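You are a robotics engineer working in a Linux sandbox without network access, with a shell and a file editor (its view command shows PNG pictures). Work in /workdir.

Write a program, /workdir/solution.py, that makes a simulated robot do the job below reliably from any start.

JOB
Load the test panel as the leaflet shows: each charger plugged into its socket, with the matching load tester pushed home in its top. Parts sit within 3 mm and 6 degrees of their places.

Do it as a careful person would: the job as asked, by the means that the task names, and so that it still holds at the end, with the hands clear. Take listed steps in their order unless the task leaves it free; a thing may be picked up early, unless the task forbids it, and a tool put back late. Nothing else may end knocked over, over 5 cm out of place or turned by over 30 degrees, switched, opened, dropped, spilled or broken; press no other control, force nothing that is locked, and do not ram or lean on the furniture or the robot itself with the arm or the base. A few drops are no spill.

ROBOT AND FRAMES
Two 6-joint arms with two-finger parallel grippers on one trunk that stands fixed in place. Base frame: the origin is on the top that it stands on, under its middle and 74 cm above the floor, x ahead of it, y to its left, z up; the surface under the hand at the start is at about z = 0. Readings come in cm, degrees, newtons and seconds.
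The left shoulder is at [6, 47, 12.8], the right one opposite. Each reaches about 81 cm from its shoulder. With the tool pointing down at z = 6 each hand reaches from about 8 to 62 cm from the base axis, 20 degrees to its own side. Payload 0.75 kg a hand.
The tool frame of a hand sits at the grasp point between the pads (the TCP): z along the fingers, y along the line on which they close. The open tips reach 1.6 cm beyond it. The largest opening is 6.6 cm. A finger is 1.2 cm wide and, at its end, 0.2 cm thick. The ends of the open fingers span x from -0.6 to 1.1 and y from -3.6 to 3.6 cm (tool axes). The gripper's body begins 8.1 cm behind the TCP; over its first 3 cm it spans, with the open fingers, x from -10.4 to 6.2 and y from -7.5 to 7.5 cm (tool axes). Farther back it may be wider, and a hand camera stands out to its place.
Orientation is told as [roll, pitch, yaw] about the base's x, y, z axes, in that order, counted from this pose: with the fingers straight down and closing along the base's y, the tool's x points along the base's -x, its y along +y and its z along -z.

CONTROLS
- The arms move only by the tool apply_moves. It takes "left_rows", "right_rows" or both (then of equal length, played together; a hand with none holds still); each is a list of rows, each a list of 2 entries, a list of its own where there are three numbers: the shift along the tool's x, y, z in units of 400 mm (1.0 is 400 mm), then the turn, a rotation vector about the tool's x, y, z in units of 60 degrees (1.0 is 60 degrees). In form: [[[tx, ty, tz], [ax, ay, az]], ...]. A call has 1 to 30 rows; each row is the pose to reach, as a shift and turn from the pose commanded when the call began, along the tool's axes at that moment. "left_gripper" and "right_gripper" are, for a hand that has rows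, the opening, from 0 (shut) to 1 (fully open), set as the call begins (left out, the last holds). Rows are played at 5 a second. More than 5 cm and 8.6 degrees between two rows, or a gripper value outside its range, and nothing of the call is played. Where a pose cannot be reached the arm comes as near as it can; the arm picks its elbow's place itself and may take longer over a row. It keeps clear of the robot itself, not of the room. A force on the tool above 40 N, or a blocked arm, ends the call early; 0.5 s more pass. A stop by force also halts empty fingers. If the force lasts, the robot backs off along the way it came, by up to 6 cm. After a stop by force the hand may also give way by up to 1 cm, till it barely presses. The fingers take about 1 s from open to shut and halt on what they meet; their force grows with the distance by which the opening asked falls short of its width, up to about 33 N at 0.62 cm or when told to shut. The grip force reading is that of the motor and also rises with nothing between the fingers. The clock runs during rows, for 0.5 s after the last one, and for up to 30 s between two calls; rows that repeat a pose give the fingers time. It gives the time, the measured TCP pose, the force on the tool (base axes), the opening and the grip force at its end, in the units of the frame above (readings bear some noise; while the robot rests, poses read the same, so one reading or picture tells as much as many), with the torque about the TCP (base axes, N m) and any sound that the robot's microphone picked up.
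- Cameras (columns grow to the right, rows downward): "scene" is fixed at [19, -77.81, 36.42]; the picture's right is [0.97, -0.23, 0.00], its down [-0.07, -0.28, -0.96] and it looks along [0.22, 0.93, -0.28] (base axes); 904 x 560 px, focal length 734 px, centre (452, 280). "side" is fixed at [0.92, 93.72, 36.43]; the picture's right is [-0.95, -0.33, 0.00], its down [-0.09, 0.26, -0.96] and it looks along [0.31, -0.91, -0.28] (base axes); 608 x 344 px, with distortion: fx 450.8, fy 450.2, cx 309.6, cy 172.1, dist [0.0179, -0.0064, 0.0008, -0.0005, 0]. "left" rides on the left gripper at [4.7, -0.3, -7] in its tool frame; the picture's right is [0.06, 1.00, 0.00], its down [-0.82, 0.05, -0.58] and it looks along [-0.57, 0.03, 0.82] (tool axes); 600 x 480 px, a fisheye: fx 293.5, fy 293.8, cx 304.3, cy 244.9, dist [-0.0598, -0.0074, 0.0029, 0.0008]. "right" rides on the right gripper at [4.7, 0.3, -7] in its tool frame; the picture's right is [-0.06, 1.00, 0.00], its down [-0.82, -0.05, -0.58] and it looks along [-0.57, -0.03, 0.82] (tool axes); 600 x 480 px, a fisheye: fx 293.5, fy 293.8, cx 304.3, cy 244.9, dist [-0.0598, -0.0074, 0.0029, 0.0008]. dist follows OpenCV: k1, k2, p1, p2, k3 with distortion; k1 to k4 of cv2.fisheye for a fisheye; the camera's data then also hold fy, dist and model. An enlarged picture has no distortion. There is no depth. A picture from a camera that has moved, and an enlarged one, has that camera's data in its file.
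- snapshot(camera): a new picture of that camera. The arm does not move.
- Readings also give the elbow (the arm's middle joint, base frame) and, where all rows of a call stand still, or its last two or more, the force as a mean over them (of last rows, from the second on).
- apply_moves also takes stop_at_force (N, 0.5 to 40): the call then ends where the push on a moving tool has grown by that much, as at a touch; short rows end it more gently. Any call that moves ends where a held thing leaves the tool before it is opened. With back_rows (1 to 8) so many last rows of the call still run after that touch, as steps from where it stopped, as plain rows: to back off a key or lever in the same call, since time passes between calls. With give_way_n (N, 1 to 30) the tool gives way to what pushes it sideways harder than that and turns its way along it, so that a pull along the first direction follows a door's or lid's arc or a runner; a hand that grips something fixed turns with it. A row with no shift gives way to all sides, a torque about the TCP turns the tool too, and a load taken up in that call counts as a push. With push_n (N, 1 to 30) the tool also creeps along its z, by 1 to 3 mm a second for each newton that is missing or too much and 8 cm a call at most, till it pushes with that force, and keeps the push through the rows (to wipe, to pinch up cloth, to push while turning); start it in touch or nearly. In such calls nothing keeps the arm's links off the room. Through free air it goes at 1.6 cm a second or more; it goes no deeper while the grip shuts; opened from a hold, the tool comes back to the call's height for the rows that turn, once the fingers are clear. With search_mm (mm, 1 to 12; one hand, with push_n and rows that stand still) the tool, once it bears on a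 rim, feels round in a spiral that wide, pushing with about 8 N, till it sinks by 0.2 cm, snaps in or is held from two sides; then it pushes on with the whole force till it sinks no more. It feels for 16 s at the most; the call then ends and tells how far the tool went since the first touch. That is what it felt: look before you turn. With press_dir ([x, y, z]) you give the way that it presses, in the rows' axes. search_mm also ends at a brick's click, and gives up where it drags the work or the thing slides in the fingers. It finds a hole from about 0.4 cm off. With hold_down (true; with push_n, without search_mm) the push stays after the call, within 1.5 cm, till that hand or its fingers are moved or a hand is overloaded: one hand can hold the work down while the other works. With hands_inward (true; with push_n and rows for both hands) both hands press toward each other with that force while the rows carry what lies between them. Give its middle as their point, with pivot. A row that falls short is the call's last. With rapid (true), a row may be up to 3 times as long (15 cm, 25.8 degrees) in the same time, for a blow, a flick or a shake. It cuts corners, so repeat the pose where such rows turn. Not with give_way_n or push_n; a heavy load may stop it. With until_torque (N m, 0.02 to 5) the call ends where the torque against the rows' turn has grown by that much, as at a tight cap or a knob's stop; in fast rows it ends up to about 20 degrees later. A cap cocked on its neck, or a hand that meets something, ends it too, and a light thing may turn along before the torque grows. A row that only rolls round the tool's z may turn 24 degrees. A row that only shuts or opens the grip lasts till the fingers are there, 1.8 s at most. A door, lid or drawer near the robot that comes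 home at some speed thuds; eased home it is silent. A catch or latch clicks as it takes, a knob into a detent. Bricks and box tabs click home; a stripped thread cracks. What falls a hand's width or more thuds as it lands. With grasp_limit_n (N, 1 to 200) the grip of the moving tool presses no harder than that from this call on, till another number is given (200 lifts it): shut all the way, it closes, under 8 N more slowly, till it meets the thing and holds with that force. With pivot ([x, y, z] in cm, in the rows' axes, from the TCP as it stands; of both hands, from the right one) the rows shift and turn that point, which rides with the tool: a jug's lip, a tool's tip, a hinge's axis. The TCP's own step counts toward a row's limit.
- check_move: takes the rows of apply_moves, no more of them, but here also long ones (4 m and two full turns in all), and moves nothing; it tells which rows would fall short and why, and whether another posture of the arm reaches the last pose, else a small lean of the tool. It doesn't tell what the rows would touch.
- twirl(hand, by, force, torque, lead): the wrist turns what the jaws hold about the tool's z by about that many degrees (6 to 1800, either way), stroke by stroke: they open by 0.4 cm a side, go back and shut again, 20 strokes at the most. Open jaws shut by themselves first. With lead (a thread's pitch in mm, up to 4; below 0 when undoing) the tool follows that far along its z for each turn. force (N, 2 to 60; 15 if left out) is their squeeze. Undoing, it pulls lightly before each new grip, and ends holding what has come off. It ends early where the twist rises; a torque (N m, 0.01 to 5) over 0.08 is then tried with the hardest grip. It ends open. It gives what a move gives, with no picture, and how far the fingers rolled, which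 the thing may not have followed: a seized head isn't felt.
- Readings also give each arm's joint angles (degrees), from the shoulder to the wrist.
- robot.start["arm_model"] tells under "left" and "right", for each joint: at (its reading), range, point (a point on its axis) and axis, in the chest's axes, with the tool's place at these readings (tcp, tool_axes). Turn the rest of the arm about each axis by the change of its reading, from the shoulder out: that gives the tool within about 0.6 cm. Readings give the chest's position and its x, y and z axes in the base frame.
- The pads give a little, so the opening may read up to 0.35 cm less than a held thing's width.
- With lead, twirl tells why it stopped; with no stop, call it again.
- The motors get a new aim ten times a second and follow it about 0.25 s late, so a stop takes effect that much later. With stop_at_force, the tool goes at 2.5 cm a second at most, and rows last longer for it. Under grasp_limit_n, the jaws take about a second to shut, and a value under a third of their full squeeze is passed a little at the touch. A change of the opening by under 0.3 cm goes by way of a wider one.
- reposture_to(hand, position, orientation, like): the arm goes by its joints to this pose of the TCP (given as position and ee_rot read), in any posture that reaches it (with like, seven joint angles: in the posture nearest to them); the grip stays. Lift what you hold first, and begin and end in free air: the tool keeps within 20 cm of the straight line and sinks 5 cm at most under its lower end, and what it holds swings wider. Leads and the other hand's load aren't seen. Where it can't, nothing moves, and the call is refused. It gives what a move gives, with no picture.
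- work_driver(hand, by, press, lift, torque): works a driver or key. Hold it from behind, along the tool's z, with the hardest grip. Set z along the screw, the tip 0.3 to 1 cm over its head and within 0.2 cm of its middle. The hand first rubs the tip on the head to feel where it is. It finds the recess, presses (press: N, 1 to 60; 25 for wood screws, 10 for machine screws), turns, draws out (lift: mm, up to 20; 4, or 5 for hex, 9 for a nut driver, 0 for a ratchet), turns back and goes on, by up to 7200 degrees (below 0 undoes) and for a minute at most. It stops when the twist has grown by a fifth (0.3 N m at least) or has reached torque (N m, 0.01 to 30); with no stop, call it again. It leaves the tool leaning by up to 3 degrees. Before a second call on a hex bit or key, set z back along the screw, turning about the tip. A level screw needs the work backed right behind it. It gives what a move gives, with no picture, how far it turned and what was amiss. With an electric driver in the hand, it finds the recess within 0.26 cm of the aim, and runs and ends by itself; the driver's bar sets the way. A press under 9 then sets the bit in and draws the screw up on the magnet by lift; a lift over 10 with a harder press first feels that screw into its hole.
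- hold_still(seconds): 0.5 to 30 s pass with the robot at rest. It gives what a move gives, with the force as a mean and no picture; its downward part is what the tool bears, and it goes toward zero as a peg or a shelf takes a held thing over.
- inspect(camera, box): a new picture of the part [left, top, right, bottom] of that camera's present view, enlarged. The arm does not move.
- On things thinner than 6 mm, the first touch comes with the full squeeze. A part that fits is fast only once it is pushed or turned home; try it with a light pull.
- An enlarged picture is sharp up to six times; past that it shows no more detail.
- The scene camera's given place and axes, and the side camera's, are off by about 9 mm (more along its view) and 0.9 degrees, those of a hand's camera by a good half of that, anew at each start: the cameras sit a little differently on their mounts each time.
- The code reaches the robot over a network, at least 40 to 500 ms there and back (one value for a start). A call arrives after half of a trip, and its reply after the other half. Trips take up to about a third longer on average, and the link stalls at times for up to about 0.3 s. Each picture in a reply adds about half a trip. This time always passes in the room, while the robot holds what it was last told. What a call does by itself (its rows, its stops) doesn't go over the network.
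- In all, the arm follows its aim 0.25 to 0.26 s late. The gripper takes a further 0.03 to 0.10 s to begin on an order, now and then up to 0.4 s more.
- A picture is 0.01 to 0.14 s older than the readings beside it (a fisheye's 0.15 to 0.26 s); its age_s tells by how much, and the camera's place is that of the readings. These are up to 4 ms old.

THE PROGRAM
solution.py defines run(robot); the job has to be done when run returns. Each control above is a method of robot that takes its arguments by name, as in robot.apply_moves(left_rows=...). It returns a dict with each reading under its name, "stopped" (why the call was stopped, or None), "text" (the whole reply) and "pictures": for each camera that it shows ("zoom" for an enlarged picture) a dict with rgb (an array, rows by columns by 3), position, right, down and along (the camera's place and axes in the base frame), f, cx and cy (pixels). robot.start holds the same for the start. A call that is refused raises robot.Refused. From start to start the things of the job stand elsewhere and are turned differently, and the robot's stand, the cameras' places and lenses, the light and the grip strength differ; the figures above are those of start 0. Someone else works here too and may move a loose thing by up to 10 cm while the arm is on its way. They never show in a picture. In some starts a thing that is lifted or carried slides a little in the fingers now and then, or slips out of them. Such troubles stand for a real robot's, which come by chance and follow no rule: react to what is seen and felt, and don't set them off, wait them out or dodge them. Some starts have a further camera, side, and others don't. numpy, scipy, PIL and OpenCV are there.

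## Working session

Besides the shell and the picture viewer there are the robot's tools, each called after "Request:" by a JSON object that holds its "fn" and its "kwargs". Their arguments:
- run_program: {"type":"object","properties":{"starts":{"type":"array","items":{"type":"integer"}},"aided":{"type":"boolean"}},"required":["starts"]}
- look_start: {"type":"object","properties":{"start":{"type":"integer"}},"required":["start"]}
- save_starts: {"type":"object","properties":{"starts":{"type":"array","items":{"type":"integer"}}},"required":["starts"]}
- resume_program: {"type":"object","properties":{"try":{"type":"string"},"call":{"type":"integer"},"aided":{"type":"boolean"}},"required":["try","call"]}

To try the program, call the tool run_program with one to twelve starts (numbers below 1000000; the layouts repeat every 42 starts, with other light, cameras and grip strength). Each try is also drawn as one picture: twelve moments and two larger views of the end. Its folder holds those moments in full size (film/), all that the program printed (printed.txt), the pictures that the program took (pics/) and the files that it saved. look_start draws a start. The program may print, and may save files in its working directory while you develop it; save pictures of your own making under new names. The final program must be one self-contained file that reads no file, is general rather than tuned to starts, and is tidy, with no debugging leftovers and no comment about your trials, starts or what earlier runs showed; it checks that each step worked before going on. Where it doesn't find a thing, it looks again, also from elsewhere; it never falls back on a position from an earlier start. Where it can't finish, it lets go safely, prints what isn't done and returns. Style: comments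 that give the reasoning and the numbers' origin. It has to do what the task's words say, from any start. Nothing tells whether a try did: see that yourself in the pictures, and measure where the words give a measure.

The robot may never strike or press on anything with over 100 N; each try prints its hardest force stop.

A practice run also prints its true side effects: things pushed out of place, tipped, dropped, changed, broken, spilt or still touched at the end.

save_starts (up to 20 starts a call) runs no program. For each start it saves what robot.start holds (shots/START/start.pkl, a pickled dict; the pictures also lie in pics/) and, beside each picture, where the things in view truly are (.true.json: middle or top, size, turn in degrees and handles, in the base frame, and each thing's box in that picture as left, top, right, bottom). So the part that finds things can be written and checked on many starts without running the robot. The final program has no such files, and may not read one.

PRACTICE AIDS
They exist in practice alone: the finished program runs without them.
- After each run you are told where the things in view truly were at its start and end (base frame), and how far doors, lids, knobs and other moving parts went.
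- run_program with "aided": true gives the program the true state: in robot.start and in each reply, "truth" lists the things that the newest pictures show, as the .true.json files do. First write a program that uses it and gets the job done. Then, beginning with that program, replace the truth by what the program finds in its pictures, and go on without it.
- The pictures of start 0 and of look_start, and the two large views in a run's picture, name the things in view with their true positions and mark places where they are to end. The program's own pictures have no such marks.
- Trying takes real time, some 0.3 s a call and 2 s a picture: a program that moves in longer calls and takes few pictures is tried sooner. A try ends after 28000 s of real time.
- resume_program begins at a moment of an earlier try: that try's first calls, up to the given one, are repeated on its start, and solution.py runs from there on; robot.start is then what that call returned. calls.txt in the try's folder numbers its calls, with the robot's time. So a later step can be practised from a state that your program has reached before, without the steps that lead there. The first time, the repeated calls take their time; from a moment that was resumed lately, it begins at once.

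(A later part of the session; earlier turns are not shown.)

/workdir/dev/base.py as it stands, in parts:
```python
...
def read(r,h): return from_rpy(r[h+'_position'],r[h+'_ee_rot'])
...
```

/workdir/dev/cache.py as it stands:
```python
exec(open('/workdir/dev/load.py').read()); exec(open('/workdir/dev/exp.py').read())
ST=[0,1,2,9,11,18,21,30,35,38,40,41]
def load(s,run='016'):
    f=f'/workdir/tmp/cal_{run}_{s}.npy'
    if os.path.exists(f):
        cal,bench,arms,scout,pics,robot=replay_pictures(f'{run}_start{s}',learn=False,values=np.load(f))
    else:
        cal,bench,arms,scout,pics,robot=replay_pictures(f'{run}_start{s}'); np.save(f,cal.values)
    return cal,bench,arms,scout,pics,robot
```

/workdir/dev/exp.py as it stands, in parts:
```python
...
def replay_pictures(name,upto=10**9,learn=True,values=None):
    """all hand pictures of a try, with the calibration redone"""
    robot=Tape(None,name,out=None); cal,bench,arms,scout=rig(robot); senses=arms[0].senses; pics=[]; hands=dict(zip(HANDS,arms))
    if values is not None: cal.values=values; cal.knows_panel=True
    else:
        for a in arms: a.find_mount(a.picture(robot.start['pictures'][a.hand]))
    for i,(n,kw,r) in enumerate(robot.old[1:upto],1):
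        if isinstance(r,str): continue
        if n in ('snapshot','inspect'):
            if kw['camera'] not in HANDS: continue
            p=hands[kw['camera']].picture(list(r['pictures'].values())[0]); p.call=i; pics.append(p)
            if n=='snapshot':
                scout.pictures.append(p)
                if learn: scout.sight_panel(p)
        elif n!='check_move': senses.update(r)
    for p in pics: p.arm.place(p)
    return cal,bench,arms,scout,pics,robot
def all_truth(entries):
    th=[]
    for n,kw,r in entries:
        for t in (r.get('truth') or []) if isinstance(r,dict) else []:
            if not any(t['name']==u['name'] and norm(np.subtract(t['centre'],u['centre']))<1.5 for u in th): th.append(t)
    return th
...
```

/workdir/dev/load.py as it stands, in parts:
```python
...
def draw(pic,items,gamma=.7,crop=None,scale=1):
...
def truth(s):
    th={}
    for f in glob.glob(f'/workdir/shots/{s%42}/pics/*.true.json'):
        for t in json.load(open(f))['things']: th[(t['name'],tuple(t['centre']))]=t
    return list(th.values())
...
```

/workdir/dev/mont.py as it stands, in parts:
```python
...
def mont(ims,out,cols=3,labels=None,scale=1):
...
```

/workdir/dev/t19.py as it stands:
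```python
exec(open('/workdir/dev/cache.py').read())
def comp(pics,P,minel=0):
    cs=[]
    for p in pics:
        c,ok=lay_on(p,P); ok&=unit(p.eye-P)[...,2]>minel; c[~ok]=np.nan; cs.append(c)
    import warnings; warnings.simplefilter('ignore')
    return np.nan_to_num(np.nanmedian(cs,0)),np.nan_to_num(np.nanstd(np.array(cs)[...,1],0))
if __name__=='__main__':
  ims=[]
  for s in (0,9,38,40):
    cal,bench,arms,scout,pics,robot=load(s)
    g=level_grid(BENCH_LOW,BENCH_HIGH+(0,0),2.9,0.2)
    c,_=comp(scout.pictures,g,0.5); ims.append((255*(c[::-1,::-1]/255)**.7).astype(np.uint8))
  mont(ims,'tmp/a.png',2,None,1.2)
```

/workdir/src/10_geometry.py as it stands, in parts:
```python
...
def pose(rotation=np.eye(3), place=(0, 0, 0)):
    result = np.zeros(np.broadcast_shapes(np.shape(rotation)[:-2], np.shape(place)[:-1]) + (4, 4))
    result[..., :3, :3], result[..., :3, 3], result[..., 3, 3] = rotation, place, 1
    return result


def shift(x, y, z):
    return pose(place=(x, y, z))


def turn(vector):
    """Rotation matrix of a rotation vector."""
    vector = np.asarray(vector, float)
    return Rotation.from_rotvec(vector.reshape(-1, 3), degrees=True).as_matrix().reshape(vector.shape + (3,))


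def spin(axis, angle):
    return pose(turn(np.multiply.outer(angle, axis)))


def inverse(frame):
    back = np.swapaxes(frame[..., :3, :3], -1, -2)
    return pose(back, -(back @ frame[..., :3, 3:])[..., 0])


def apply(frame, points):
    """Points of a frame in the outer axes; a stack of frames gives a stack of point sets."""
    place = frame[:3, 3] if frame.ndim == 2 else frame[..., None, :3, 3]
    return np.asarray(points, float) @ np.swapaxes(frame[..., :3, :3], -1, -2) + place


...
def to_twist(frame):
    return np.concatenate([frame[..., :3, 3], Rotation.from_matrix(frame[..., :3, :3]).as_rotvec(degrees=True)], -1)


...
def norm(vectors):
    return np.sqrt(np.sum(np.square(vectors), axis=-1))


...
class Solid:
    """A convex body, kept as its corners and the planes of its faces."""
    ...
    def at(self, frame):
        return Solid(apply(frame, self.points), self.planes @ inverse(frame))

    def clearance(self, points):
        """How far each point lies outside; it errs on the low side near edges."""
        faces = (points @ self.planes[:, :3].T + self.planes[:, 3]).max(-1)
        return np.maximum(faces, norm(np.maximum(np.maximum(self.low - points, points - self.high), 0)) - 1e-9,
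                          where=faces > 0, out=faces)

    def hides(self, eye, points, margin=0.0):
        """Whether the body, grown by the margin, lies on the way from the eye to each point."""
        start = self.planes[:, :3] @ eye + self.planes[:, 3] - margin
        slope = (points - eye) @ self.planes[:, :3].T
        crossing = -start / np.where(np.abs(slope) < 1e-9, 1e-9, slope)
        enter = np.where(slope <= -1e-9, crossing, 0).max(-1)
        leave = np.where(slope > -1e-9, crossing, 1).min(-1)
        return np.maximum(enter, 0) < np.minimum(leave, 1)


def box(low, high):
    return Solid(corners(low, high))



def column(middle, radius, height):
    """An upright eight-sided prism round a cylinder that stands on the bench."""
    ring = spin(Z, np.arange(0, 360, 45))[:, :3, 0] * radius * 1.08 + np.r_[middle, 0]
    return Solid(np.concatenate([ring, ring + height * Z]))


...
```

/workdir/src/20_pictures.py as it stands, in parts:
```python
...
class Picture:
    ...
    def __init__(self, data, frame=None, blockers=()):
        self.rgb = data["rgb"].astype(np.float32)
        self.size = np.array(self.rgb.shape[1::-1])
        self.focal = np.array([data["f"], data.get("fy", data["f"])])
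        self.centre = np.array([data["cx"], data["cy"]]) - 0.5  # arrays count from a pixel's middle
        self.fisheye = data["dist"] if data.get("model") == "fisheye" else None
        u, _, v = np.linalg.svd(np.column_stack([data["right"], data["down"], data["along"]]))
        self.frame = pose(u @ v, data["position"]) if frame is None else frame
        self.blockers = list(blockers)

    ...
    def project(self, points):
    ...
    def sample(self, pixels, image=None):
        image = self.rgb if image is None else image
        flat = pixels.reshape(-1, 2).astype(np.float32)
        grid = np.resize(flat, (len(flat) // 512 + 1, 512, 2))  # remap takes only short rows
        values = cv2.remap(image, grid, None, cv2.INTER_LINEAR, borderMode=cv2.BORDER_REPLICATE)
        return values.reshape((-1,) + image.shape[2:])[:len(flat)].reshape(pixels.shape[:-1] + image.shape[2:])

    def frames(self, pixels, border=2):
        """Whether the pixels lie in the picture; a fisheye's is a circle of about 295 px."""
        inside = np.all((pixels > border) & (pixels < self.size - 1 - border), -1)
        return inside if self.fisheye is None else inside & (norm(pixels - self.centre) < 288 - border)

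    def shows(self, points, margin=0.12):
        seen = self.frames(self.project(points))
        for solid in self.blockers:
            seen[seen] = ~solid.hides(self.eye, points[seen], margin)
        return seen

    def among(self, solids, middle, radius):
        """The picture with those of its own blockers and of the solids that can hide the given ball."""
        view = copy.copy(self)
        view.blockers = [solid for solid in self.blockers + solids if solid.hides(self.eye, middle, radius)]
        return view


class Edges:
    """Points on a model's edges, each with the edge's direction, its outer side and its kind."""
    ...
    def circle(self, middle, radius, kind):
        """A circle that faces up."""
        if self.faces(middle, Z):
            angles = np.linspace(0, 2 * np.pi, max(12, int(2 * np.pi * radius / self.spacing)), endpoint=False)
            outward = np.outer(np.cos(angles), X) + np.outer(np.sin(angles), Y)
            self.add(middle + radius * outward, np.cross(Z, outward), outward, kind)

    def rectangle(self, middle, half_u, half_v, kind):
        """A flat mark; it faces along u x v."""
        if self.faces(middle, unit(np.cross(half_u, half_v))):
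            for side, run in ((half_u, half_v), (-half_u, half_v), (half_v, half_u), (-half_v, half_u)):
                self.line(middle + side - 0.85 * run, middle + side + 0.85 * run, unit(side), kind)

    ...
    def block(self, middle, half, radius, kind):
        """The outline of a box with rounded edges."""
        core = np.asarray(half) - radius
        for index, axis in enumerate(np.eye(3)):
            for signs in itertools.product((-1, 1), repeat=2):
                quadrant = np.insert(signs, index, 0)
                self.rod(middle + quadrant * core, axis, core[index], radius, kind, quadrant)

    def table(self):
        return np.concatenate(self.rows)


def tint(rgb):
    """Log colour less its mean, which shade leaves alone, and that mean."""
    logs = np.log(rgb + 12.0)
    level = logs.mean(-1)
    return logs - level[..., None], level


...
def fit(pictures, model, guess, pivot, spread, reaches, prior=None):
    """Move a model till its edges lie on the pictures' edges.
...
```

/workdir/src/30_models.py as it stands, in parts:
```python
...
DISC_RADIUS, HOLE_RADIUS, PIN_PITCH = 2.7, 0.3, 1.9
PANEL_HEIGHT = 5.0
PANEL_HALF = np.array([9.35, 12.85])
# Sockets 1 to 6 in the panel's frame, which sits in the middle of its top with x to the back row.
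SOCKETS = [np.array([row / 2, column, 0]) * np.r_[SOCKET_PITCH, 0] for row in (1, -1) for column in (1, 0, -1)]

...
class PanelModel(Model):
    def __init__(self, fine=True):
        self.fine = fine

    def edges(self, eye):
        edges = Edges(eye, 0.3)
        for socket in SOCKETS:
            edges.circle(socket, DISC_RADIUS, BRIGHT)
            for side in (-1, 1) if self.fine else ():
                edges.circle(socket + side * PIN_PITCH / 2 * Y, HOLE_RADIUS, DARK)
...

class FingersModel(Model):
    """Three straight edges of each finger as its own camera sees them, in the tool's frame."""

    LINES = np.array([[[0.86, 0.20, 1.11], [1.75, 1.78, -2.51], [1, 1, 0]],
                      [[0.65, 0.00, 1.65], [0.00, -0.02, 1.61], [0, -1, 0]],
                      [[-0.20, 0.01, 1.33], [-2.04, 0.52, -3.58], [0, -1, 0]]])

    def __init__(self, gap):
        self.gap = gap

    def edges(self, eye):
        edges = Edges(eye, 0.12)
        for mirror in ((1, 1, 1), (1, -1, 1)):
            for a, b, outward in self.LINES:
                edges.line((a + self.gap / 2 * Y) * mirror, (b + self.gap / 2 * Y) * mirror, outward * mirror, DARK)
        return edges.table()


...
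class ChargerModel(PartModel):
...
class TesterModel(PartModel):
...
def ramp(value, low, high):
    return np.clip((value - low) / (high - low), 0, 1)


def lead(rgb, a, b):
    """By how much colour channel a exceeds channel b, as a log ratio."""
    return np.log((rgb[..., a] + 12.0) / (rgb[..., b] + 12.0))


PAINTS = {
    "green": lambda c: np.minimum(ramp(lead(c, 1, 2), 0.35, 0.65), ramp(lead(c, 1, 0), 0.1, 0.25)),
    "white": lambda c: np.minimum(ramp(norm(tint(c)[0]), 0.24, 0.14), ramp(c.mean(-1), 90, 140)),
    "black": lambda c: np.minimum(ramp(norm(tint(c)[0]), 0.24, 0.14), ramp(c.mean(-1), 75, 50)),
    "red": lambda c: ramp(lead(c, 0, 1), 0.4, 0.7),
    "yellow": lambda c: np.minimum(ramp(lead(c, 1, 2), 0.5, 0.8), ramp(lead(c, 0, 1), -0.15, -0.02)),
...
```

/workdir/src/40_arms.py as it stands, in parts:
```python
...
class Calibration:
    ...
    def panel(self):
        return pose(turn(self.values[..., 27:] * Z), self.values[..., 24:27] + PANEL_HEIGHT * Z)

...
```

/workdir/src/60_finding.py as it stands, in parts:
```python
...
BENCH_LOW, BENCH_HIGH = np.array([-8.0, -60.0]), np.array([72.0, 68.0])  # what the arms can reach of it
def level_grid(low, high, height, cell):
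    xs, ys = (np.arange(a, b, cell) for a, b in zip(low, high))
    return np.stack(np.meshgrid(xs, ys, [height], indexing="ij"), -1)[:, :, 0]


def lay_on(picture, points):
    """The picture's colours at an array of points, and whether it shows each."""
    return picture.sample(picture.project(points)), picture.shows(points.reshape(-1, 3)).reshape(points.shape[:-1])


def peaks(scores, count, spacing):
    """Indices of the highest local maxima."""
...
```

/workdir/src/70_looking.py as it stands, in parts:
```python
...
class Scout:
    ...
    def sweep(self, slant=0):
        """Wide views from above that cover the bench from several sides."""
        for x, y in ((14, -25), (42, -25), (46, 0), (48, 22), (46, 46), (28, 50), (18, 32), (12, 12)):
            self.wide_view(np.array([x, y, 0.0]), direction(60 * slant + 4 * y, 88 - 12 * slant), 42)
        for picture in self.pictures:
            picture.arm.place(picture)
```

```bash
cd /workdir; cat > dev/t22.py <<'E'
exec(open('/workdir/dev/t19.py').read().split("if __name__")[0])
class LM(Model):
    def __init__(s,L): s.L=L
    def edges(s,eye):
        e=Edges(eye,.6); e.rectangle(s.L/2*Z,21*Y,-s.L/2*Z,BRIGHT); return e.table()
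ims=[]
for s in (0,1,2,11,38,40,35,30):
    cal,bench,arms,scout,pics,robot=load(s); lf=[t for t in truth(s) if t['name']=='leaflet'][0]; F=shift(*lf['centre'][:2],0)@spin(Z,lf['yaw']+90)
    G=F@shift(-9.6,0,0.2)@spin(Y,27)
    for L in (29,29.7,30.4):
        r=fit(scout.pictures,LM(L),G,G,[2,2,2,3,3,3],[1.5,1,.5,.3,.2]); print(s,L,to_twist(inverse(F)@r.frame),round(r.support,2),r.count)
        if L==29.7: B=r.frame
    u,v=np.meshgrid(np.arange(23,-23,-.1),np.arange(31,-1,-.1))
    P=apply(B,(u[...,None]*Y+v[...,None]*Z).reshape(-1,3)).reshape(u.shape+(3,))
    c,_=comp(scout.pictures,P,-1); ims.append(c.astype(np.uint8))
    z=[p for p in pics if p.fisheye is None][0]; c,ok=lay_on(z,P); ims.append((c*ok[...,None]).astype(np.uint8))
mont(ims,'tmp/a.png',4,None,1)
E
python3 dev/t22.py
```

```text
0 29 [-9.54  0.54  0.72 -0.3  29.53  0.57] 0.77 1995
0 29.7 [-9.56  0.53  0.78 -0.45 29.48  0.48] 0.76 1989
0 30.4 [-9.51  0.54  0.63 -0.25 29.66  0.6 ] 0.81 1996
1 29 [-9.73 -0.3   0.61  0.32 29.47 -0.79] 0.73 1816
1 29.7 [-9.8  -0.29  0.82  0.42 29.68 -0.74] 0.74 1796
1 30.4 [-9.69 -0.31  0.46  0.32 29.35 -0.81] 0.78 1792
2 29 [-10.06  -0.06   0.47   0.22  29.93  -0.86] 0.76 2040
2 29.7 [-10.07  -0.06   0.52   0.16  29.74  -0.93] 0.76 2043
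2 30.4 [-10.04  -0.06   0.4    0.18  29.76  -0.86] 0.76 2055
11 29 [-9.28  0.55  0.61 -0.2  29.65  0.25] 0.75 1968
11 29.7 [-9.36  0.56  0.83 -0.13 29.95  0.25] 0.77 1964
11 30.4 [-9.23  0.54  0.46 -0.17 29.57  0.29] 0.8 1977
38 29 [-9.57  0.18  0.55 -0.23 29.93  0.47] 0.78 2144
38 29.7 [-9.59  0.17  0.65 -0.28 29.81  0.41] 0.79 2140
38 30.4 [-9.53  0.18  0.41 -0.14 29.89  0.53] 0.83 2155
40 29 [-9.17 -0.46  0.67  0.07 28.73 -0.14] 0.75 1753
40 29.7 [-9.2  -0.48  0.77  0.11 28.34 -0.09] 0.77 1742
40 30.4 [-9.15 -0.44  0.58  0.09 29.13 -0.15] 0.79 1758
35 29 [-9.68 -0.42  0.67 -0.18 29.51 -0.6 ] 0.68 2219
35 29.7 [-9.7  -0.4   0.79 -0.19 29.24 -0.54] 0.7 2219
35 30.4 [-9.66 -0.42  0.53 -0.13 29.47 -0.59] 0.73 2232
30 29 [-9.74 -0.31  0.44 -0.03 30.16  0.1 ] 0.77 2339
30 29.7 [-9.74 -0.3   0.49 -0.06 30.03  0.07] 0.77 2330
30 30.4 [-9.7  -0.31  0.27 -0.01 29.87  0.15] 0.82 2336
```

View /workdir/tmp/a.png

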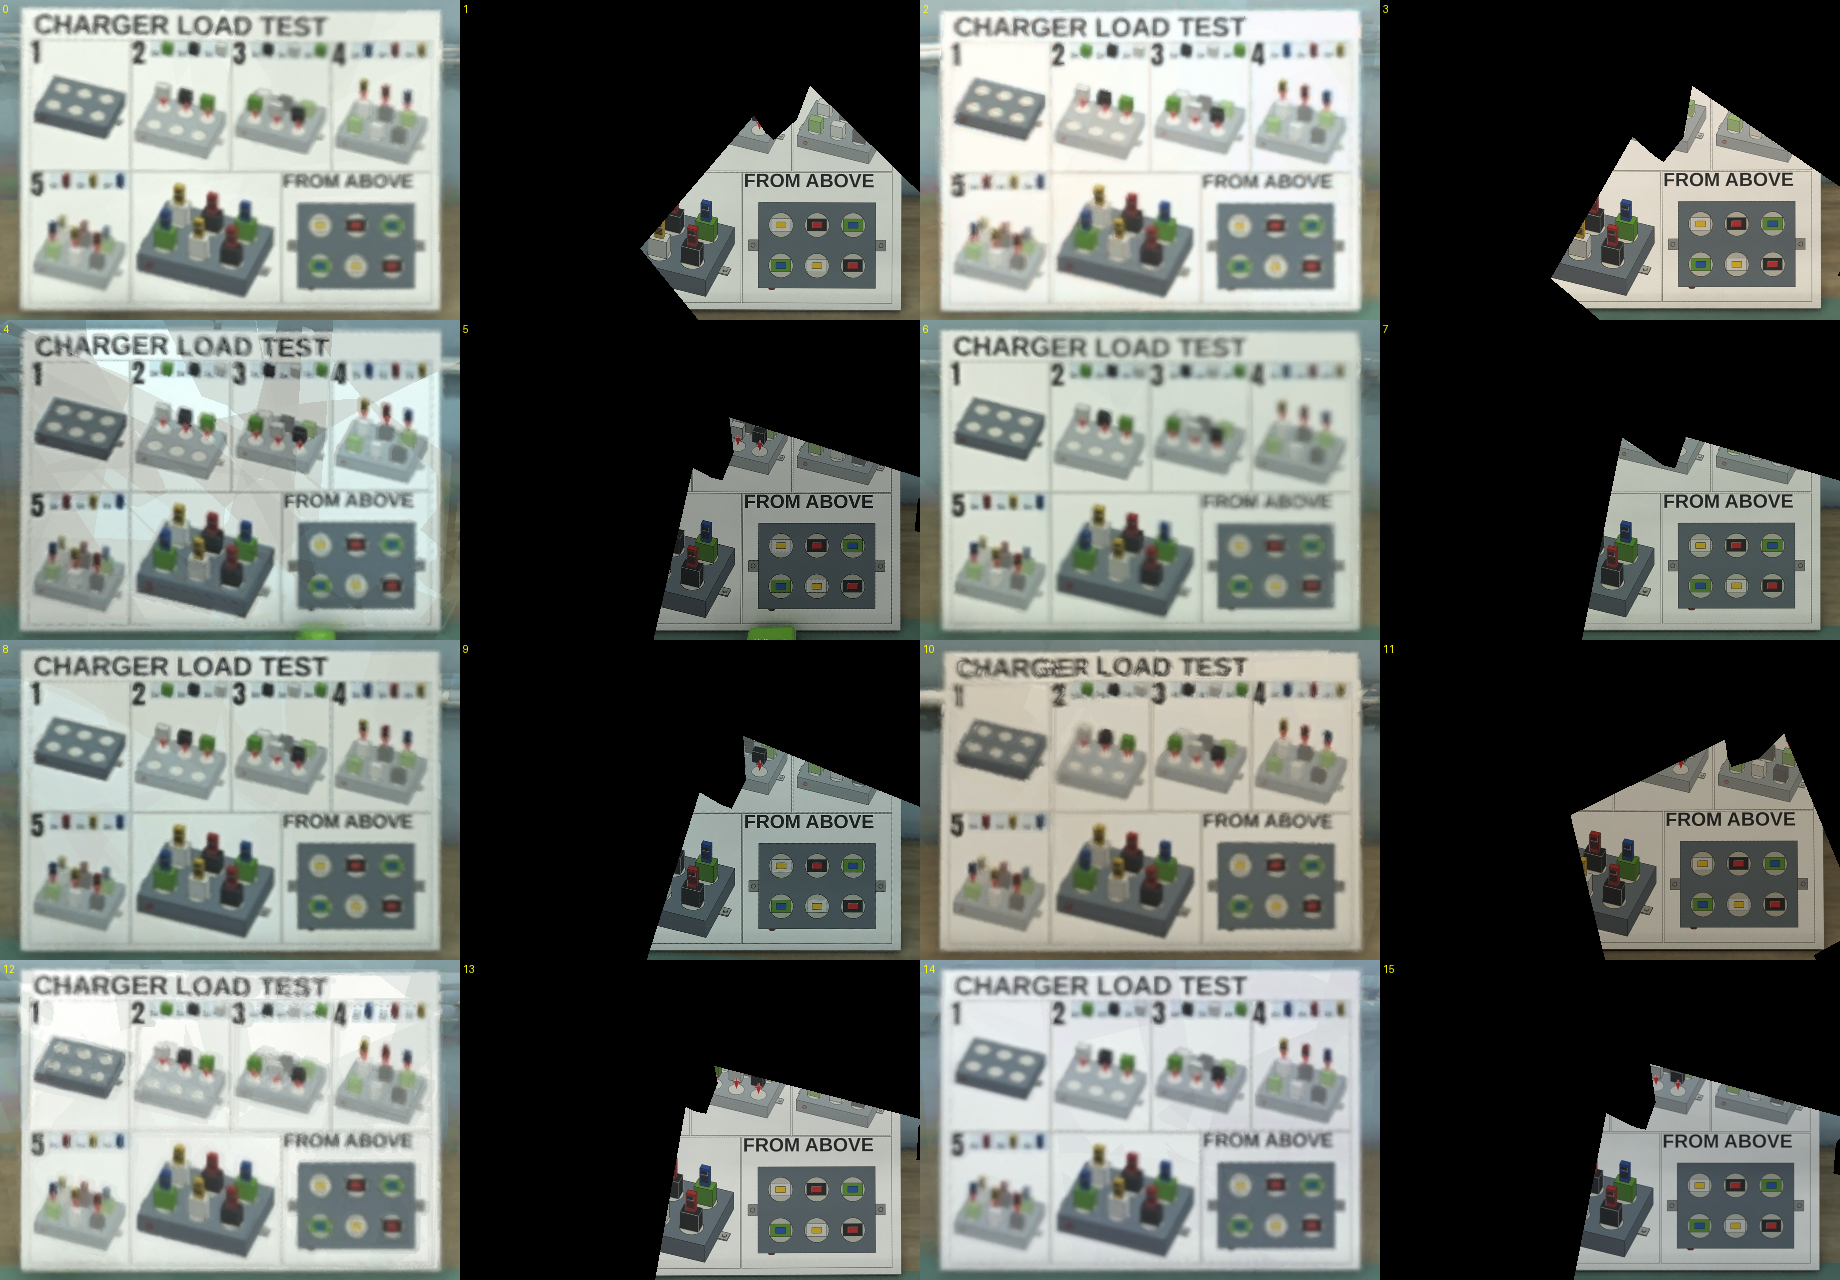

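```bash
cd /workdir; python3 - <<'E'
s=open('src/30_models.py').read()
s=s.replace('''class FingersModel(Model):''','''class SlabModel(Model):
    """The chargers' tray or the testers' rack: a dark block. Its frame sits in the middle of its foot."""

    def __init__(self, name, half_depth, half_width, height):
        self.name, self.half = name, np.array([half_depth, half_width, height / 2])
        self.solid = box(self.half * (-1, -1, 0), self.half * (1, 1, 2))
        self.level = height

    def paint(self, rgb):
        return np.minimum(ramp(norm(tint(rgb)[0]), 0.2, 0.13), ramp(rgb.mean(-1), 125, 95))

    def pattern(self, x, y):
        beyond = np.maximum(np.abs(x) - self.half[0], np.abs(y) - self.half[1])
        return (beyond < 0) & (beyond > -2.5), (beyond > 0.5) & (beyond < 3)

    def edges(self, eye):
        edges = Edges(eye, 0.5)
        edges.block(self.half[2] * Z, self.half, 0.05, ANY)
        return edges.table()


class LeafletModel(Model):
    """An A3 board that leans back by 30 degrees on a folded foot. Its frame sits under its lower edge."""

    name, level, HALF_WIDTH, HEIGHT = "leaflet", 0.4, 21.0, 30.3
    # The board's own frame has x up the board and z out of its face, like the panel drawn on it.
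    BOARD = shift(0, 0, level) @ spin(Y, -60)
    PLAN, PLAN_SCALE = BOARD @ shift(6.75, -12.7, 0), 0.45  # the drawing headed "from above"
    solid = Solid([(x, y, z) for y in (-21.2, 21.2) for x, z in ((-0.3, 0), (15.0, 26.8), (19.3, 26.8), (19.3, 0))])

    def paint(self, rgb):
        return PAINTS["white"](rgb)

    def pattern(self, x, y):
        beyond = np.maximum(-x, np.abs(y) - self.HALF_WIDTH)
        return (beyond < 0) & (x < 3), (beyond > 0.5) & (beyond < 4) & (x < 3)

    def edges(self, eye):
        edges = Edges(eye, 0.6)
        up = self.BOARD[:3, 0] * self.HEIGHT / 2
        edges.rectangle(self.BOARD[:3, 3] + up, up, self.HALF_WIDTH * Y, BRIGHT)
        return edges.table()


FURNITURE = [LeafletModel(), SlabModel("tray", 6.4, 9.85, 3.2), SlabModel("rack", 5.75, 8.0, 2.6)]


class FingersModel(Model):''')
s=s.replace('''    def __init__(self, fine=True):
        self.fine = fine

    def edges(self, eye):
        edges = Edges(eye, 0.3)
        for socket in SOCKETS:
            edges.circle(socket, DISC_RADIUS, BRIGHT)
''','''    def __init__(self, fine=True, scale=1.0):
        self.fine, self.scale = fine, scale

    def edges(self, eye):
        edges = Edges(eye, 0.3 * self.scale)
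        for socket in SOCKETS:
            edges.circle(socket * self.scale, DISC_RADIUS * self.scale, BRIGHT)
''')
open('src/30_models.py','w').write(s)
s=open('src/60_finding.py').read()
s+='''

def find_furniture(pictures, model, solids):
    """The pose of a piece of furniture: where its outline best parts its paint from other colours."""
    cell = 0.5
    grid = level_grid(BENCH_LOW, BENCH_HIGH, model.level, cell)
    painted, count = np.zeros((2,) + grid.shape[:2])
    for picture in pictures:
        colours, seen = lay_on(picture, grid)
        painted += model.paint(colours) * seen
        count += seen
    share = painted / (count + 0.5) * np.all([solid.clearance(grid) > 0 for solid in solids], 0)
    patch = level_grid((-26, -26), (26.1, 26.1), 0, cell)
    yaws = np.arange(-45, 46, 3)
    scores = []
    for yaw in yaws:
        inside, outside = model.pattern(*np.moveaxis(patch @ turn(yaw * Z), -1, 0)[:2])
        scores.append(cv2.filter2D(share, -1, inside / inside.sum() - outside / outside.sum()))
    scores = np.stack(scores, -1)
    (i, j, k), = peaks(scores, 1, 3)
    guess = pose(turn(yaws[k] * Z), grid[i, j] * (1, 1, 0))
    views = [picture.among(solids, guess[:3, 3], 30) for picture in pictures]
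    found = fit(views, model, guess, guess, [1, 1, 0.05, 0.05, 0.05, 3], [1.0, 0.5, 0.25])
    found.score = scores[i, j, k]
    return found
'''
open('src/60_finding.py','w').write(s)
E
cat > dev/t23.py <<'E'
exec(open('/workdir/dev/cache.py').read())
for s in ST:
    cal,bench,arms,scout,pics,robot=load(s); F=cal.panel()@shift(0,0,-5); t0=time.process_time(); print(s,end=' ')
    for m in FURNITURE:
        r=find_furniture(scout.pictures[:19],m,bench.robot+[bench.panel_solid()]+[v for k,v in bench.furniture.items() if k!='wall'])
        bench.furniture[m.name]=m.solid.at(r.frame)
        print(m.name,to_twist(inverse(F)@r.frame)[[0,1,2,5]],round(r.score,2),round(r.support,2),end=' | ')
    print(round(time.process_time()-t0,1))
E
python3 dev/t23.py
```

```text
0 leaflet [23.92  0.42  0.19  1.21] 0.68 0.83 | tray [ 4.01 27.47  0.08  0.07] 0.75 0.7 | rack [  4.02 -26.5    0.07  -0.01] 0.51 0.71 | 11.5
1 leaflet [22.59  4.4   0.09 -3.2 ] 0.56 0.81 | tray [ 4.   27.43  0.04  0.14] 0.65 0.7 | rack [  3.23 -26.17  -0.05  -8.22] 0.44 0.44 | 8.4
2 leaflet [20.57  6.34 -0.03  1.53] 0.83 0.78 | tray [ 3.98 27.52  0.08  0.04] 0.7 0.72 | rack [  3.94 -26.47   0.01  -0.13] 0.5 0.75 | 8.3
9 leaflet [22.76 -2.49  0.02 -2.  ] 0.53 0.81 | tray [ 3.98 27.5   0.05 -0.06] 0.48 0.7 | rack [-26.19 -44.29  -0.03 -24.95] 0.44 0.35 | 7.6
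11 leaflet [21.72 -4.82  0.07  0.77] 0.83 0.82 | tray [ 4.01 27.45  0.02  0.11] 0.82 0.68 | rack [  3.97 -26.55  -0.01  -0.47] 0.52 0.65 | 8.7
18 leaflet [24.32  1.71  0.09  1.3 ] 0.78 0.84 | tray [ 3.98 27.45  0.04  0.15] 0.79 0.68 | rack [  4.03 -26.51   0.05  -0.11] 0.52 0.72 | 8.2
21 leaflet [ 20.21 -11.12   0.06   7.87] 0.73 0.82 | tray [ 4.   27.52  0.06  0.06] 0.86 0.71 | rack [  3.97 -26.45   0.11  -0.05] 0.54 0.7 | 8.7
30 leaflet [21.07  1.24 -0.09  1.37] 0.77 0.84 | tray [ 3.98 27.5  -0.01  0.03] 0.82 0.68 | rack [  3.94 -26.48   0.05  -0.1 ] 0.51 0.69 | 8.3
35 leaflet [22.33 -0.59  0.06 -0.22] 0.66 0.79 | tray [ 4.04 27.56 -0.1  -0.03] 0.72 0.71 | rack [  4.03 -26.48   0.09   0.04] 0.44 0.71 | 8.1
38 leaflet [22.97  2.88  0.01  4.23] 0.77 0.84 | tray [ 3.98 27.53  0.06  0.11] 0.83 0.72 | rack [  3.96 -26.46   0.11  -0.05] 0.54 0.74 | 8.4
40 leaflet [24.69 -0.28  0.19 -1.06] 0.82 0.81 | tray [-41.32 -25.74  -0.12   1.74] 0.48 0.31 | rack [-41.7   56.03  -0.11  -1.11] 0.44 0.29 | 8.0
41 leaflet [24.05 10.89  0.06  0.14] 0.68 0.82 | tray [ 4.   27.48  0.03  0.13] 0.7 0.68 | rack [  3.98 -26.48   0.07  -0.04] 0.49 0.67 | 8.5
```

```bash
cd /workdir; cat > dev/t24.py <<'E'
exec(open('/workdir/dev/cache.py').read())
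for s in ST:
    cal,bench,arms,scout,pics,robot=load(s); F=cal.panel()
    sets={'panel':[(0,y,0) for y in np.arange(-11,12,2.)],'tray':[(4,y,-1.8) for y in np.arange(19,37,2.)],'rack':[(4,y,-2.4) for y in np.arange(-33,-19,2.)],'mat':[(-8,y,-5) for y in np.arange(-33,-19,2.)],'disc':[k+1.8*X for k in SOCKETS]}
    for h in HANDS:
        print(s,h[0],end=' ')
        for k,P in sets.items():
            out=[]
            for p in scout.pictures:
                if p.arm.hand!=h: continue
                c,ok=lay_on(p,apply(F,P))
                if ok.sum()>3: out.append(np.median(c[ok],0))
            out=np.array(out)
            if len(out): print(k,np.median(out,0).astype(int),int(out[:,1].min()),int(out[:,1].max()),end=' | ')
        print()
E
python3 dev/t24.py
```

```text
0 l panel [146 166 175] 153 187 | tray [78 85 89] 77 106 | rack [64 70 70] 63 76 | mat [ 92 129 112] 121 139 | disc [238 246 237] 234 255 | 
0 r panel [151 173 184] 159 184 | tray [75 82 86] 77 86 | rack [74 81 83] 70 93 | mat [ 97 133 118] 129 140 | disc [251 254 250] 240 255 | 
1 l panel [163 185 201] 152 198 | tray [ 91 100 107] 92 118 | rack [73 80 86] 77 82 | mat [101 142 128] 116 154 | disc [246 254 254] 223 255 | 
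1 r panel [174 184 192] 174 207 | tray [86 88 90] 81 102 | rack [87 88 90] 79 112 | mat [113 146 126] 128 159 | disc [254 254 245] 241 254 | 
2 l panel [146 175 193] 157 192 | tray [ 86  99 107] 77 110 | rack [71 82 89] 78 89 | mat [ 88 131 119] 129 145 | disc [241 254 254] 242 254 | 
2 r panel [120 137 146] 130 154 | tray [59 65 68] 62 76 | rack [59 64 66] 55 83 | mat [ 72 101  89] 93 109 | disc [202 209 201] 204 226 | 
9 l panel [169 184 190] 147 204 | tray [ 95 100 102] 85 107 | rack [78 81 83] 77 97 | mat [ 97 132 112] 128 147 | disc [254 254 248] 239 255 | 
9 r panel [161 174 180] 150 184 | tray [84 88 90] 81 95 | rack [84 87 89] 68 98 | mat [100 132 113] 124 136 | disc [251 248 242] 229 254 | 
11 l panel [126 148 155] 140 160 | tray [67 75 77] 68 89 | rack [57 63 66] 61 66 | mat [ 82 118 102] 109 123 | disc [214 226 216] 211 240 | 
11 r panel [131 150 158] 137 174 | tray [63 70 72] 65 77 | rack [63 68 70] 58 85 | mat [ 83 116 100] 103 126 | disc [225 232 221] 212 248 | 
18 l panel [122 143 159] 137 175 | tray [64 71 78] 68 101 | rack [54 60 66] 55 64 | mat [ 80 114 104] 109 124 | disc [212 222 222] 211 239 | 
18 r panel [132 153 163] 133 166 | tray [66 73 77] 66 77 | rack [62 66 70] 58 78 | mat [ 84 117 103] 114 118 | disc [225 233 224] 207 244 | 
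21 l panel [136 158 171] 148 170 | tray [73 81 87] 71 101 | rack [65 71 77] 66 76 | mat [ 86 121 109] 119 126 | disc [229 239 235] 229 246 | 
21 r panel [130 151 166] 142 158 | tray [64 72 78] 70 114 | rack [67 73 78] 63 87 | mat [ 82 115 104] 109 120 | disc [221 231 228] 219 234 | 
30 l panel [130 145 167] 129 155 | tray [67 72 83] 64 90 | rack [58 61 70] 60 64 | mat [ 82 113 108] 110 115 | disc [218 221 229] 197 229 | 
30 r panel [143 163 181] 153 178 | tray [76 83 92] 76 87 | rack [70 76 83] 62 93 | mat [ 87 122 112] 106 132 | disc [236 245 245] 238 254 | 
35 l panel [149 169 180] 148 184 | tray [ 87  95 100] 74 107 | rack [71 77 82] 63 80 | mat [ 85 121 107] 114 134 | disc [227 233 231] 215 250 | 
35 r panel [165 184 198] 170 198 | tray [ 87  94 100] 91 102 | rack [78 83 88] 74 109 | mat [102 141 125] 110 152 | disc [254 254 254] 254 255 | 
38 l panel [123 142 150] 123 157 | tray [67 75 77] 61 92 | rack [55 61 63] 53 74 | mat [ 75 108  93] 94 117 | disc [208 216 207] 185 230 | 
38 r panel [129 155 169] 141 175 | tray [66 77 82] 69 81 | rack [65 74 80] 60 89 | mat [ 77 113 101] 101 128 | disc [217 234 232] 217 253 | 
40 l panel [133 143 149] 126 158 | tray [70 73 74] 65 95 | rack [62 63 65] 52 70 | mat [ 82 107  92] 93 116 | disc [225 223 211] 206 235 | 
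40 r panel [129 138 140] 123 159 | tray [63 64 64] 58 79 | rack [66 66 65] 59 91 | mat [ 84 108  90] 93 115 | disc [217 212 193] 197 238 | 
41 l panel [142 167 187] 152 184 | tray [ 81  92 102] 74 104 | rack [70 79 88] 68 83 | mat [ 87 126 117] 118 137 | disc [226 234 236] 220 250 | 
41 r panel [167 192 207] 174 211 | tray [ 88  97 103] 88 106 | rack [83 91 96] 76 110 | mat [101 144 128] 127 156 | disc [254 254 254] 254 254 | 
```

```bash
cd /workdir; python3 - <<'E'
s=open('src/10_geometry.py').read()
a=s.index('    def hides(self'); b=s.index('def box(')
s=s[:a]+'''    def entry(self, eye, points, margin=0.0):
        """The share of the way from the eye to each point at which it meets the body, grown by the margin."""
        start = self.planes[:, :3] @ eye + self.planes[:, 3] - margin
        slope = (points - eye) @ self.planes[:, :3].T
        crossing = -start / np.where(np.abs(slope) < 1e-9, 1e-9, slope)
        enter = np.maximum(np.where(slope <= -1e-9, crossing, 0).max(-1), 0)
        return np.where(enter < np.where(slope > -1e-9, crossing, np.inf).min(-1), enter, np.inf)

    def hides(self, eye, points, margin=0.0):
        return self.entry(eye, points, margin) < 1


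'''+s[b:].replace('\n\n\n\ndef column','\n\n\ndef column')
open('src/10_geometry.py','w').write(s)

s=open('src/20_pictures.py').read()
s=s.replace('''        self.rgb = data["rgb"].astype(np.float32)
''','''        self.raw = data["rgb"]
        self.rgb = self.raw.astype(np.float32)
''')
open('src/20_pictures.py','w').write(s)

s=open('src/50_motion.py').read()
s=s.replace('''        self.other = None

''','''        self.other = None
        self.gain = np.ones(3)  # takes out its camera's brightness and colour cast

''',1)
s=s.replace('''        """Give a picture the camera pose that the calibration now implies."""
''','''        """Give a picture the camera pose and the colours that the calibration now implies."""
        picture.rgb = (picture.raw * self.gain).astype(np.float32)
''')
open('src/50_motion.py','w').write(s)

s=open('src/70_looking.py').read()
s=s.replace('''        for picture in self.pictures:
            picture.arm.place(picture)
''','''        self.balance()

    def balance(self):
        """Scale each camera's colours so that the panel's top has its usual blue-grey."""
        points = apply(self.calibration.panel(), np.outer(np.arange(-11, 12), Y))
        for arm in self.arms:
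            own = [picture for picture in self.pictures if picture.arm is arm]
            colours = [colours[seen] for colours, seen in (lay_on(picture, points) for picture in own)]
            if own:
                arm.gain = arm.gain * PANEL_COLOUR / np.median(np.concatenate(colours), 0)
            for picture in own:
                arm.place(picture)
''')
open('src/70_looking.py','w').write(s)
s=open('src/30_models.py').read()
s=s.replace("PANEL_HALF = np.array([9.35, 12.85])\n","PANEL_HALF = np.array([9.35, 12.85])\nPANEL_COLOUR = np.array([138, 153, 166])\n")
open('src/30_models.py','w').write(s)
s=open('dev/exp.py').read()
s=s.replace("    for p in pics: p.arm.place(p)\n","    for p in pics: p.arm.place(p)\n    scout.balance()\n    for p in pics: p.arm.place(p)\n")
open('dev/exp.py','w').write(s)
E
cat > dev/t25.py <<'E'
exec(open('/workdir/dev/cache.py').read())
# colour statistics from poses fitted near the truth
out={}; poses={}
for s in ST:
    cal,bench,arms,scout,pics,robot=load(s); F=cal.panel()
    sol=[bench.panel_solid(),FURNITURE[1].solid.at(F@shift(4,27.5,-5)),FURNITURE[2].solid.at(F@shift(4,-26.5,-5))]+bench.robot
    for t in all_truth(robot.old):
        col=t['name'].split()[0]
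        if 'charger' in t['name']:
            if t['tilt']!=90 or t['foot_top_z'][1]>2.9: continue
            m=ChargerModel(col); c=np.array(t['centre']); 
            G=[shift(*c)@spin(Z,t['yaw']+k)@spin(Y,90)@shift(0,0,.95) for k in (0,180)]
        elif 'tester' in t['name']:
            m=TesterModel(col); G=[shift(*t['centre'])@shift(0,0,.45)]
        else: continue
        c=G[0][:3,3]; views=[p.among(sol,c,5) for p in pics]; views=[v for v in views if v.shows(c[None]+1.3*Z)[0] and v.frames(v.project(c),20)]
        z=[v for v in views if v.fisheye is None][:3] or views[:5]
        r=max((fit(z,m,g,g,[1,1,1,5,5,5],[.6,.3,.15]) for g in G),key=lambda r:r.support)
        if r.support<.6: print(s,t['name'],r.support); continue
        for v in views:
            pts=m.skin[~m.core.hides(apply(inverse(r.frame),v.eye),m.skin)]; pts=apply(r.frame,pts); pts=pts[v.shows(pts)]
            out.setdefault(col,[]).append(v.sample(v.project(pts)))
    for k,P in {'panel':[(0,y,0) for y in np.arange(-11,12,2.)],'tray':[(4,y,-1.8) for y in np.arange(19,37,2.)],'rack':[(4,y,-2.4) for y in np.arange(-33,-19,2.)],
                'mat':[(x,y,-5) for y in np.arange(-33,-15,2.) for x in (-8,-4,12)],'wood':[(x,y,-5) for y in np.arange(-38,-24,2.) for x in (26,30)],'pside':[(x,y,-2) for y in np.arange(-11,12,2.) for x in (-9.6,9.6)]}.items():
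        for p in scout.pictures:
            c,ok=lay_on(p.among(sol,apply(F,P[0]),30),apply(F,np.array(P)+.15*Z)); out.setdefault(k,[]).append(c[ok])
out={k:np.concatenate(v) for k,v in out.items()}; pickle.dump(out,open('tmp/colours.pkl','wb'))
E
time python3 dev/t25.py; cat > dev/t26.py <<'E'
exec(open('/workdir/dev/load.py').read())
out=pickle.load(open('tmp/colours.pkl','rb'))
for k,c in out.items():
    q=(5,25,50,75,95)
    print(f'{k:7}',len(c),'lvl',np.percentile(c.mean(1),q).round(),'g-r',np.percentile(lead(c,1,0),q),'g-b',np.percentile(lead(c,1,2),q))
    print('        ',{n:round(float(f(c).mean()),2) for n,f in PAINTS.items()})
E
python3 dev/t26.py
```

```text
0 white fast charger 0.14762576725821866
0 black fast charger 0.1453761709081824
0 green fast charger 0.22541595520913796
0 green fast charger 0.2736267480078918
0 white fast charger 0.24084068163747474
1 white fast charger 0.23915448721240581
1 black fast charger 0.20112685003636072
1 green fast charger 0.1708738528500249
1 green fast charger 0.18595705936566093
1 yellow load tester 0.5101491643640376
1 black fast charger 0.16839151548837267
2 white fast charger 0.1567153055669611
2 yellow load tester 0.45559629387727674
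2 black fast charger 0.18962837369913477
2 red load tester 0.4274830694879503
2 green fast charger 0.2586408907844745
2 blue load tester 0.37162551327192955
2 green fast charger 0.18950137709717688
2 blue load tester 0.3607965532085128
2 yellow load tester 0.5056467244411065
2 black fast charger 0.1891908875864715
2 red load tester 0.36760253110871854
9 white fast charger 0.2527423138011202
9 black fast charger 0.15167198165713958
9 green fast charger 0.1972586107079055
9 green fast charger 0.29224735389377143
9 white fast charger 0.21542763709195625
11 white fast charger 0.19547656998717697
11 black fast charger 0.28506376190712523
11 green fast charger 0.262342672123223
11 green fast charger 0.2047134592895428
11 blue load tester 0.5113112825123874
11 yellow load tester 0.5364023370609136
11 black fast charger 0.1488762677590588
11 red load tester 0.5083614938604597
18 white fast charger 0.27257308151103715
18 black fast charger 0.21027824442575244
18 green fast charger 0.2375258013149988
18 white fast charger 0.18995397771740988
18 black fast charger 0.16049418543108696
21 white fast charger 0.31728910670327226
21 yellow load tester 0.5823844762254151
21 black fast charger 0.24683998803091653
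21 green fast charger 0.2996536711881174
21 blue load tester 0.496158048516194
21 blue load tester 0.29717992343626887
21 white fast charger 0.3122582729170739
21 yellow load tester 0.39563132615266744
21 black fast charger 0.2435826762503491
21 red load tester 0.4883035217279866
30 black fast charger 0.1577453752602835
30 green fast charger 0.15438222031706234
30 green fast charger 0.22691360157735307
30 white fast charger 0.21740254137159165
30 black fast charger 0.23060567039799568
35 white fast charger 0.25224521249058135
35 black fast charger 0.2547936202926433
35 green fast charger 0.23180533114712604
35 green fast charger 0.14309533127068913
35 white fast charger 0.21294358557439766
35 black fast charger 0.15229892687881508
38 white fast charger 0.21617778718464845
38 black fast charger 0.1542147443830692
38 white fast charger 0.18196224602280017
38 black fast charger 0.17406444894593728
40 white fast charger 0.3008188876138171
40 black fast charger 0.18531403908953245
40 green fast charger 0.1838405816803764
40 green fast charger 0.22498269118013026
40 white fast charger 0.23502833761001193
40 black fast charger 0.1539967064651015
41 yellow load tester 0.5900951825335213
41 black fast charger 0.27287301889781423
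41 green fast charger 0.3434546316584305
41 blue load tester 0.4475666466035859
41 green fast charger 0.22802652489727845
41 blue load tester 0.49063426120276143
41 white fast charger 0.18393546733235103
41 black fast charger 0.17621745091540025
yellow  14591 lvl [ 48.  77. 100. 149. 172.] g-r [-0.16 -0.13 -0.1  -0.05  0.06] g-b [0.16 0.52 0.77 1.   1.36]
         {'green': 0.0, 'white': 0.01, 'black': 0.01, 'red': 0.0, 'yellow': 0.63, 'blue': 0.01}
red     22412 lvl [ 34.  53.  77. 105. 126.] g-r [-1.12 -0.97 -0.77 -0.5  -0.2 ] g-b [-0.06 -0.02  0.01  0.04  0.08]
         {'green': 0.0, 'white': 0.02, 'black': 0.03, 'red': 0.71, 'yellow': 0.0, 'blue': 0.0}
blue    16464 lvl [ 37.  55.  80. 114. 135.] g-r [0.06 0.21 0.35 0.47 0.58] g-b [-0.59 -0.53 -0.46 -0.32 -0.15]
         {'green': 0.0, 'white': 0.02, 'black': 0.02, 'red': 0.02, 'yellow': 0.0, 'blue': 0.7}
panel   2488 lvl [136. 146. 152. 159. 169.] g-r [0.08 0.09 0.1  0.1  0.11] g-b [-0.08 -0.08 -0.07 -0.07 -0.07]
         {'green': 0.0, 'white': 0.99, 'black': 0.0, 'red': 0.0, 'yellow': 0.0, 'blue': 0.0}
tray    1457 lvl [68. 73. 77. 85. 97.] g-r [0.04 0.05 0.06 0.06 0.07] g-b [-0.07 -0.06 -0.06 -0.05 -0.04]
         {'green': 0.01, 'white': 0.02, 'black': 0.06, 'red': 0.0, 'yellow': 0.0, 'blue': 0.0}
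rack    1081 lvl [60. 66. 70. 78. 90.] g-r [0.02 0.04 0.05 0.05 0.07] g-b [-0.07 -0.06 -0.06 -0.05 -0.04]
         {'green': 0.0, 'white': 0.0, 'black': 0.21, 'red': 0.01, 'yellow': 0.0, 'blue': 0.01}
mat     4410 lvl [ 76.  88.  95. 101. 110.] g-r [0.23 0.26 0.27 0.28 0.29] g-b [0.07 0.09 0.1  0.1  0.11]
         {'green': 0.0, 'white': 0.12, 'black': 0.01, 'red': 0.02, 'yellow': 0.01, 'blue': 0.01}
wood    1974 lvl [ 90.  99. 105. 111. 168.] g-r [-0.09 -0.08 -0.07 -0.06  0.02] g-b [0.02 0.22 0.23 0.24 0.25]
         {'green': 0.0, 'white': 0.22, 'black': 0.0, 'red': 0.0, 'yellow': 0.0, 'blue': 0.0}
pside   1539 lvl [ 36.  62.  82. 110. 133.] g-r [0.05 0.09 0.13 0.18 0.25] g-b [-0.06 -0.04 -0.02 -0.01  0.04]
         {'green': 0.0, 'white': 0.2, 'black': 0.19, 'red': 0.0, 'yellow': 0.0, 'blue': 0.0}
real	0m45.001s
user	0m34.072s
sys	0m8.477s
```

```bash
cd /workdir; sed -i 's/for k in (0,180)\]/for k in (90,270)]/; s/if r.support<.6: print(s,t\[.name.\],r.support); continue/if r.support<.6: print(s,t["name"][:9],round(r.support,2),end="; ")/' dev/t25.py; python3 dev/t25.py; echo; python3 dev/t26.py | head -12
cat > dev/t27.py <<'E'
exec(open('/workdir/dev/cache.py').read())
ims=[]
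for s in (2,21,0):
    cal,bench,arms,scout,pics,robot=load(s); F=cal.panel()
    sol=[bench.panel_solid(),FURNITURE[2].solid.at(F@shift(4,-26.5,-5))]
    z=[p for p in pics if p.fisheye is None][-2:]
    items=[(TesterModel(t['name'].split()[0]),shift(*t['centre'])@shift(0,0,.45)) for t in all_truth(robot.old) if 'tester' in t['name']]
    z=[p.among(sol,items[0][1][:3,3],20) for p in z]
    res=[fit(z,m,g,g,[1,1,1,5,5,5],[.6,.3,.15]) for m,g in items]
    for (m,g),r in zip(items,res): print(s,m.colour,to_twist(inverse(g)@r.frame),round(r.support,2))
    for p in z: ims.append(draw(p,[(m,r.frame) for (m,g),r in zip(items,res)]))
mont(ims,'tmp/a.png',3)
E
python3 dev/t27.py
```

```text
0 white fas 0.54; 0 black fas 0.43; 0 green fas 0.54; 0 green fas 0.45; 0 white fas 0.51; 1 black fas 0.47; 1 yellow lo 0.51; 1 black fas 0.46; 2 yellow lo 0.46; 2 black fas 0.56; 2 red load  0.43; 2 green fas 0.49; 2 blue load 0.37; 2 blue load 0.36; 2 yellow lo 0.51; 2 black fas 0.45; 2 red load  0.37; 9 white fas 0.4; 9 black fas 0.25; 9 green fas 0.36; 9 green fas 0.57; 9 white fas 0.19; 11 white fas 0.57; 11 black fas 0.41; 11 green fas 0.57; 11 blue load 0.51; 11 yellow lo 0.54; 11 black fas 0.39; 11 red load  0.51; 18 black fas 0.51; 18 black fas 0.54; 21 white fas 0.42; 21 yellow lo 0.58; 21 black fas 0.52; 21 green fas 0.41; 21 blue load 0.5; 21 blue load 0.3; 21 yellow lo 0.4; 21 black fas 0.51; 21 red load  0.49; 30 black fas 0.54; 30 black fas 0.59; 35 white fas 0.49; 35 black fas 0.51; 35 green fas 0.53; 35 black fas 0.47; 38 black fas 0.51; 38 black fas 0.45; 40 black fas 0.53; 40 green fas 0.56; 40 black fas 0.49; 41 yellow lo 0.59; 41 black fas 0.46; 41 green fas 0.58; 41 blue load 0.45; 41 green fas 0.51; 41 blue load 0.49; 41 white fas 0.56; 41 black fas 0.53; 
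white   22893 lvl [ 68. 104. 141. 208. 242.] g-r [-0.02  0.02  0.04  0.08  0.19] g-b [-0.02 -0.01  0.01  0.03  0.09]
         {'green': 0.0, 'white': 0.67, 'black': 0.03, 'red': 0.0, 'yellow': 0.0, 'blue': 0.0}
yellow  20074 lvl [ 45.  76.  99. 147. 171.] g-r [-0.16 -0.13 -0.1  -0.05  0.1 ] g-b [0.04 0.48 0.77 0.99 1.36]
         {'green': 0.0, 'white': 0.01, 'black': 0.03, 'red': 0.0, 'yellow': 0.62, 'blue': 0.02}
black   27988 lvl [ 19.  33.  49.  65. 131.] g-r [-0.    0.05  0.12  0.2   0.27] g-b [-0.04 -0.02  0.02  0.07  0.13]
         {'green': 0.01, 'white': 0.07, 'black': 0.63, 'red': 0.0, 'yellow': 0.0, 'blue': 0.0}
red     26933 lvl [ 34.  53.  75. 104. 126.] g-r [-1.12 -0.97 -0.76 -0.47 -0.15] g-b [-0.06 -0.02  0.01  0.04  0.08]
         {'green': 0.0, 'white': 0.02, 'black': 0.04, 'red': 0.69, 'yellow': 0.0, 'blue': 0.0}
green   25946 lvl [ 39.  57.  82. 117. 160.] g-r [0.14 0.3  0.36 0.41 0.46] g-b [0.22 0.44 0.63 0.83 0.94]
         {'green': 0.66, 'white': 0.03, 'black': 0.01, 'red': 0.0, 'yellow': 0.0, 'blue': 0.0}
blue    23097 lvl [ 37.  54.  77. 112. 134.] g-r [0.03 0.2  0.34 0.46 0.58] g-b [-0.59 -0.53 -0.45 -0.3  -0.08]
         {'green': 0.0, 'white': 0.01, 'black': 0.04, 'red': 0.02, 'yellow': 0.0, 'blue': 0.67}
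2 yellow [ 0.38 -0.1  -0.62 -0.22 -3.57  0.54] 0.46
2 red [ 0.42  0.43 -0.71 -1.89  0.61 -1.1 ] 0.43
2 blue [ 0.2   0.12 -0.46  0.88  0.67 -0.41] 0.37
2 blue [-0.3   0.08 -0.17 -0.85  2.68  0.34] 0.36
2 yellow [-0.62 -0.07  0.54  0.05  1.79 -1.25] 0.51
2 red [-0.41  0.07  0.25 -1.68  1.1  -0.14] 0.37
21 yellow [-0.38 -0.58 -0.1  -0.1  -4.35 -0.27] 0.58
21 red [-0.45 -0.65  0.07  0.88 -1.64 -0.62] 0.72
21 blue [-0.4  -0.58 -0.04  0.62 -2.6  -0.97] 0.5
21 blue [  0.01  -0.18   0.03   7.83 -13.1    3.03] 0.3
21 yellow [-0.14 -0.48 -0.22 -0.06 -2.67 -1.31] 0.4
21 red [-0.4  -0.51  0.52 -2.26  1.85 -1.96] 0.49
0 yellow [ 0.37  0.49  0.18 -0.28 -0.59  0.72] 0.85
0 red [ 0.3   0.44  0.19 -0.46 -0.46  0.51] 0.78
0 blue [ 0.36  0.48  0.17 -0.19 -0.89  0.5 ] 0.76
0 blue [ 0.32  0.46  0.1  -0.35 -0.84  0.02] 0.77
0 yellow [ 0.33  0.47  0.11 -0.28 -0.55  0.41] 0.82
0 red [ 0.3   0.44  0.11 -0.55 -0.9   0.19] 0.77
```

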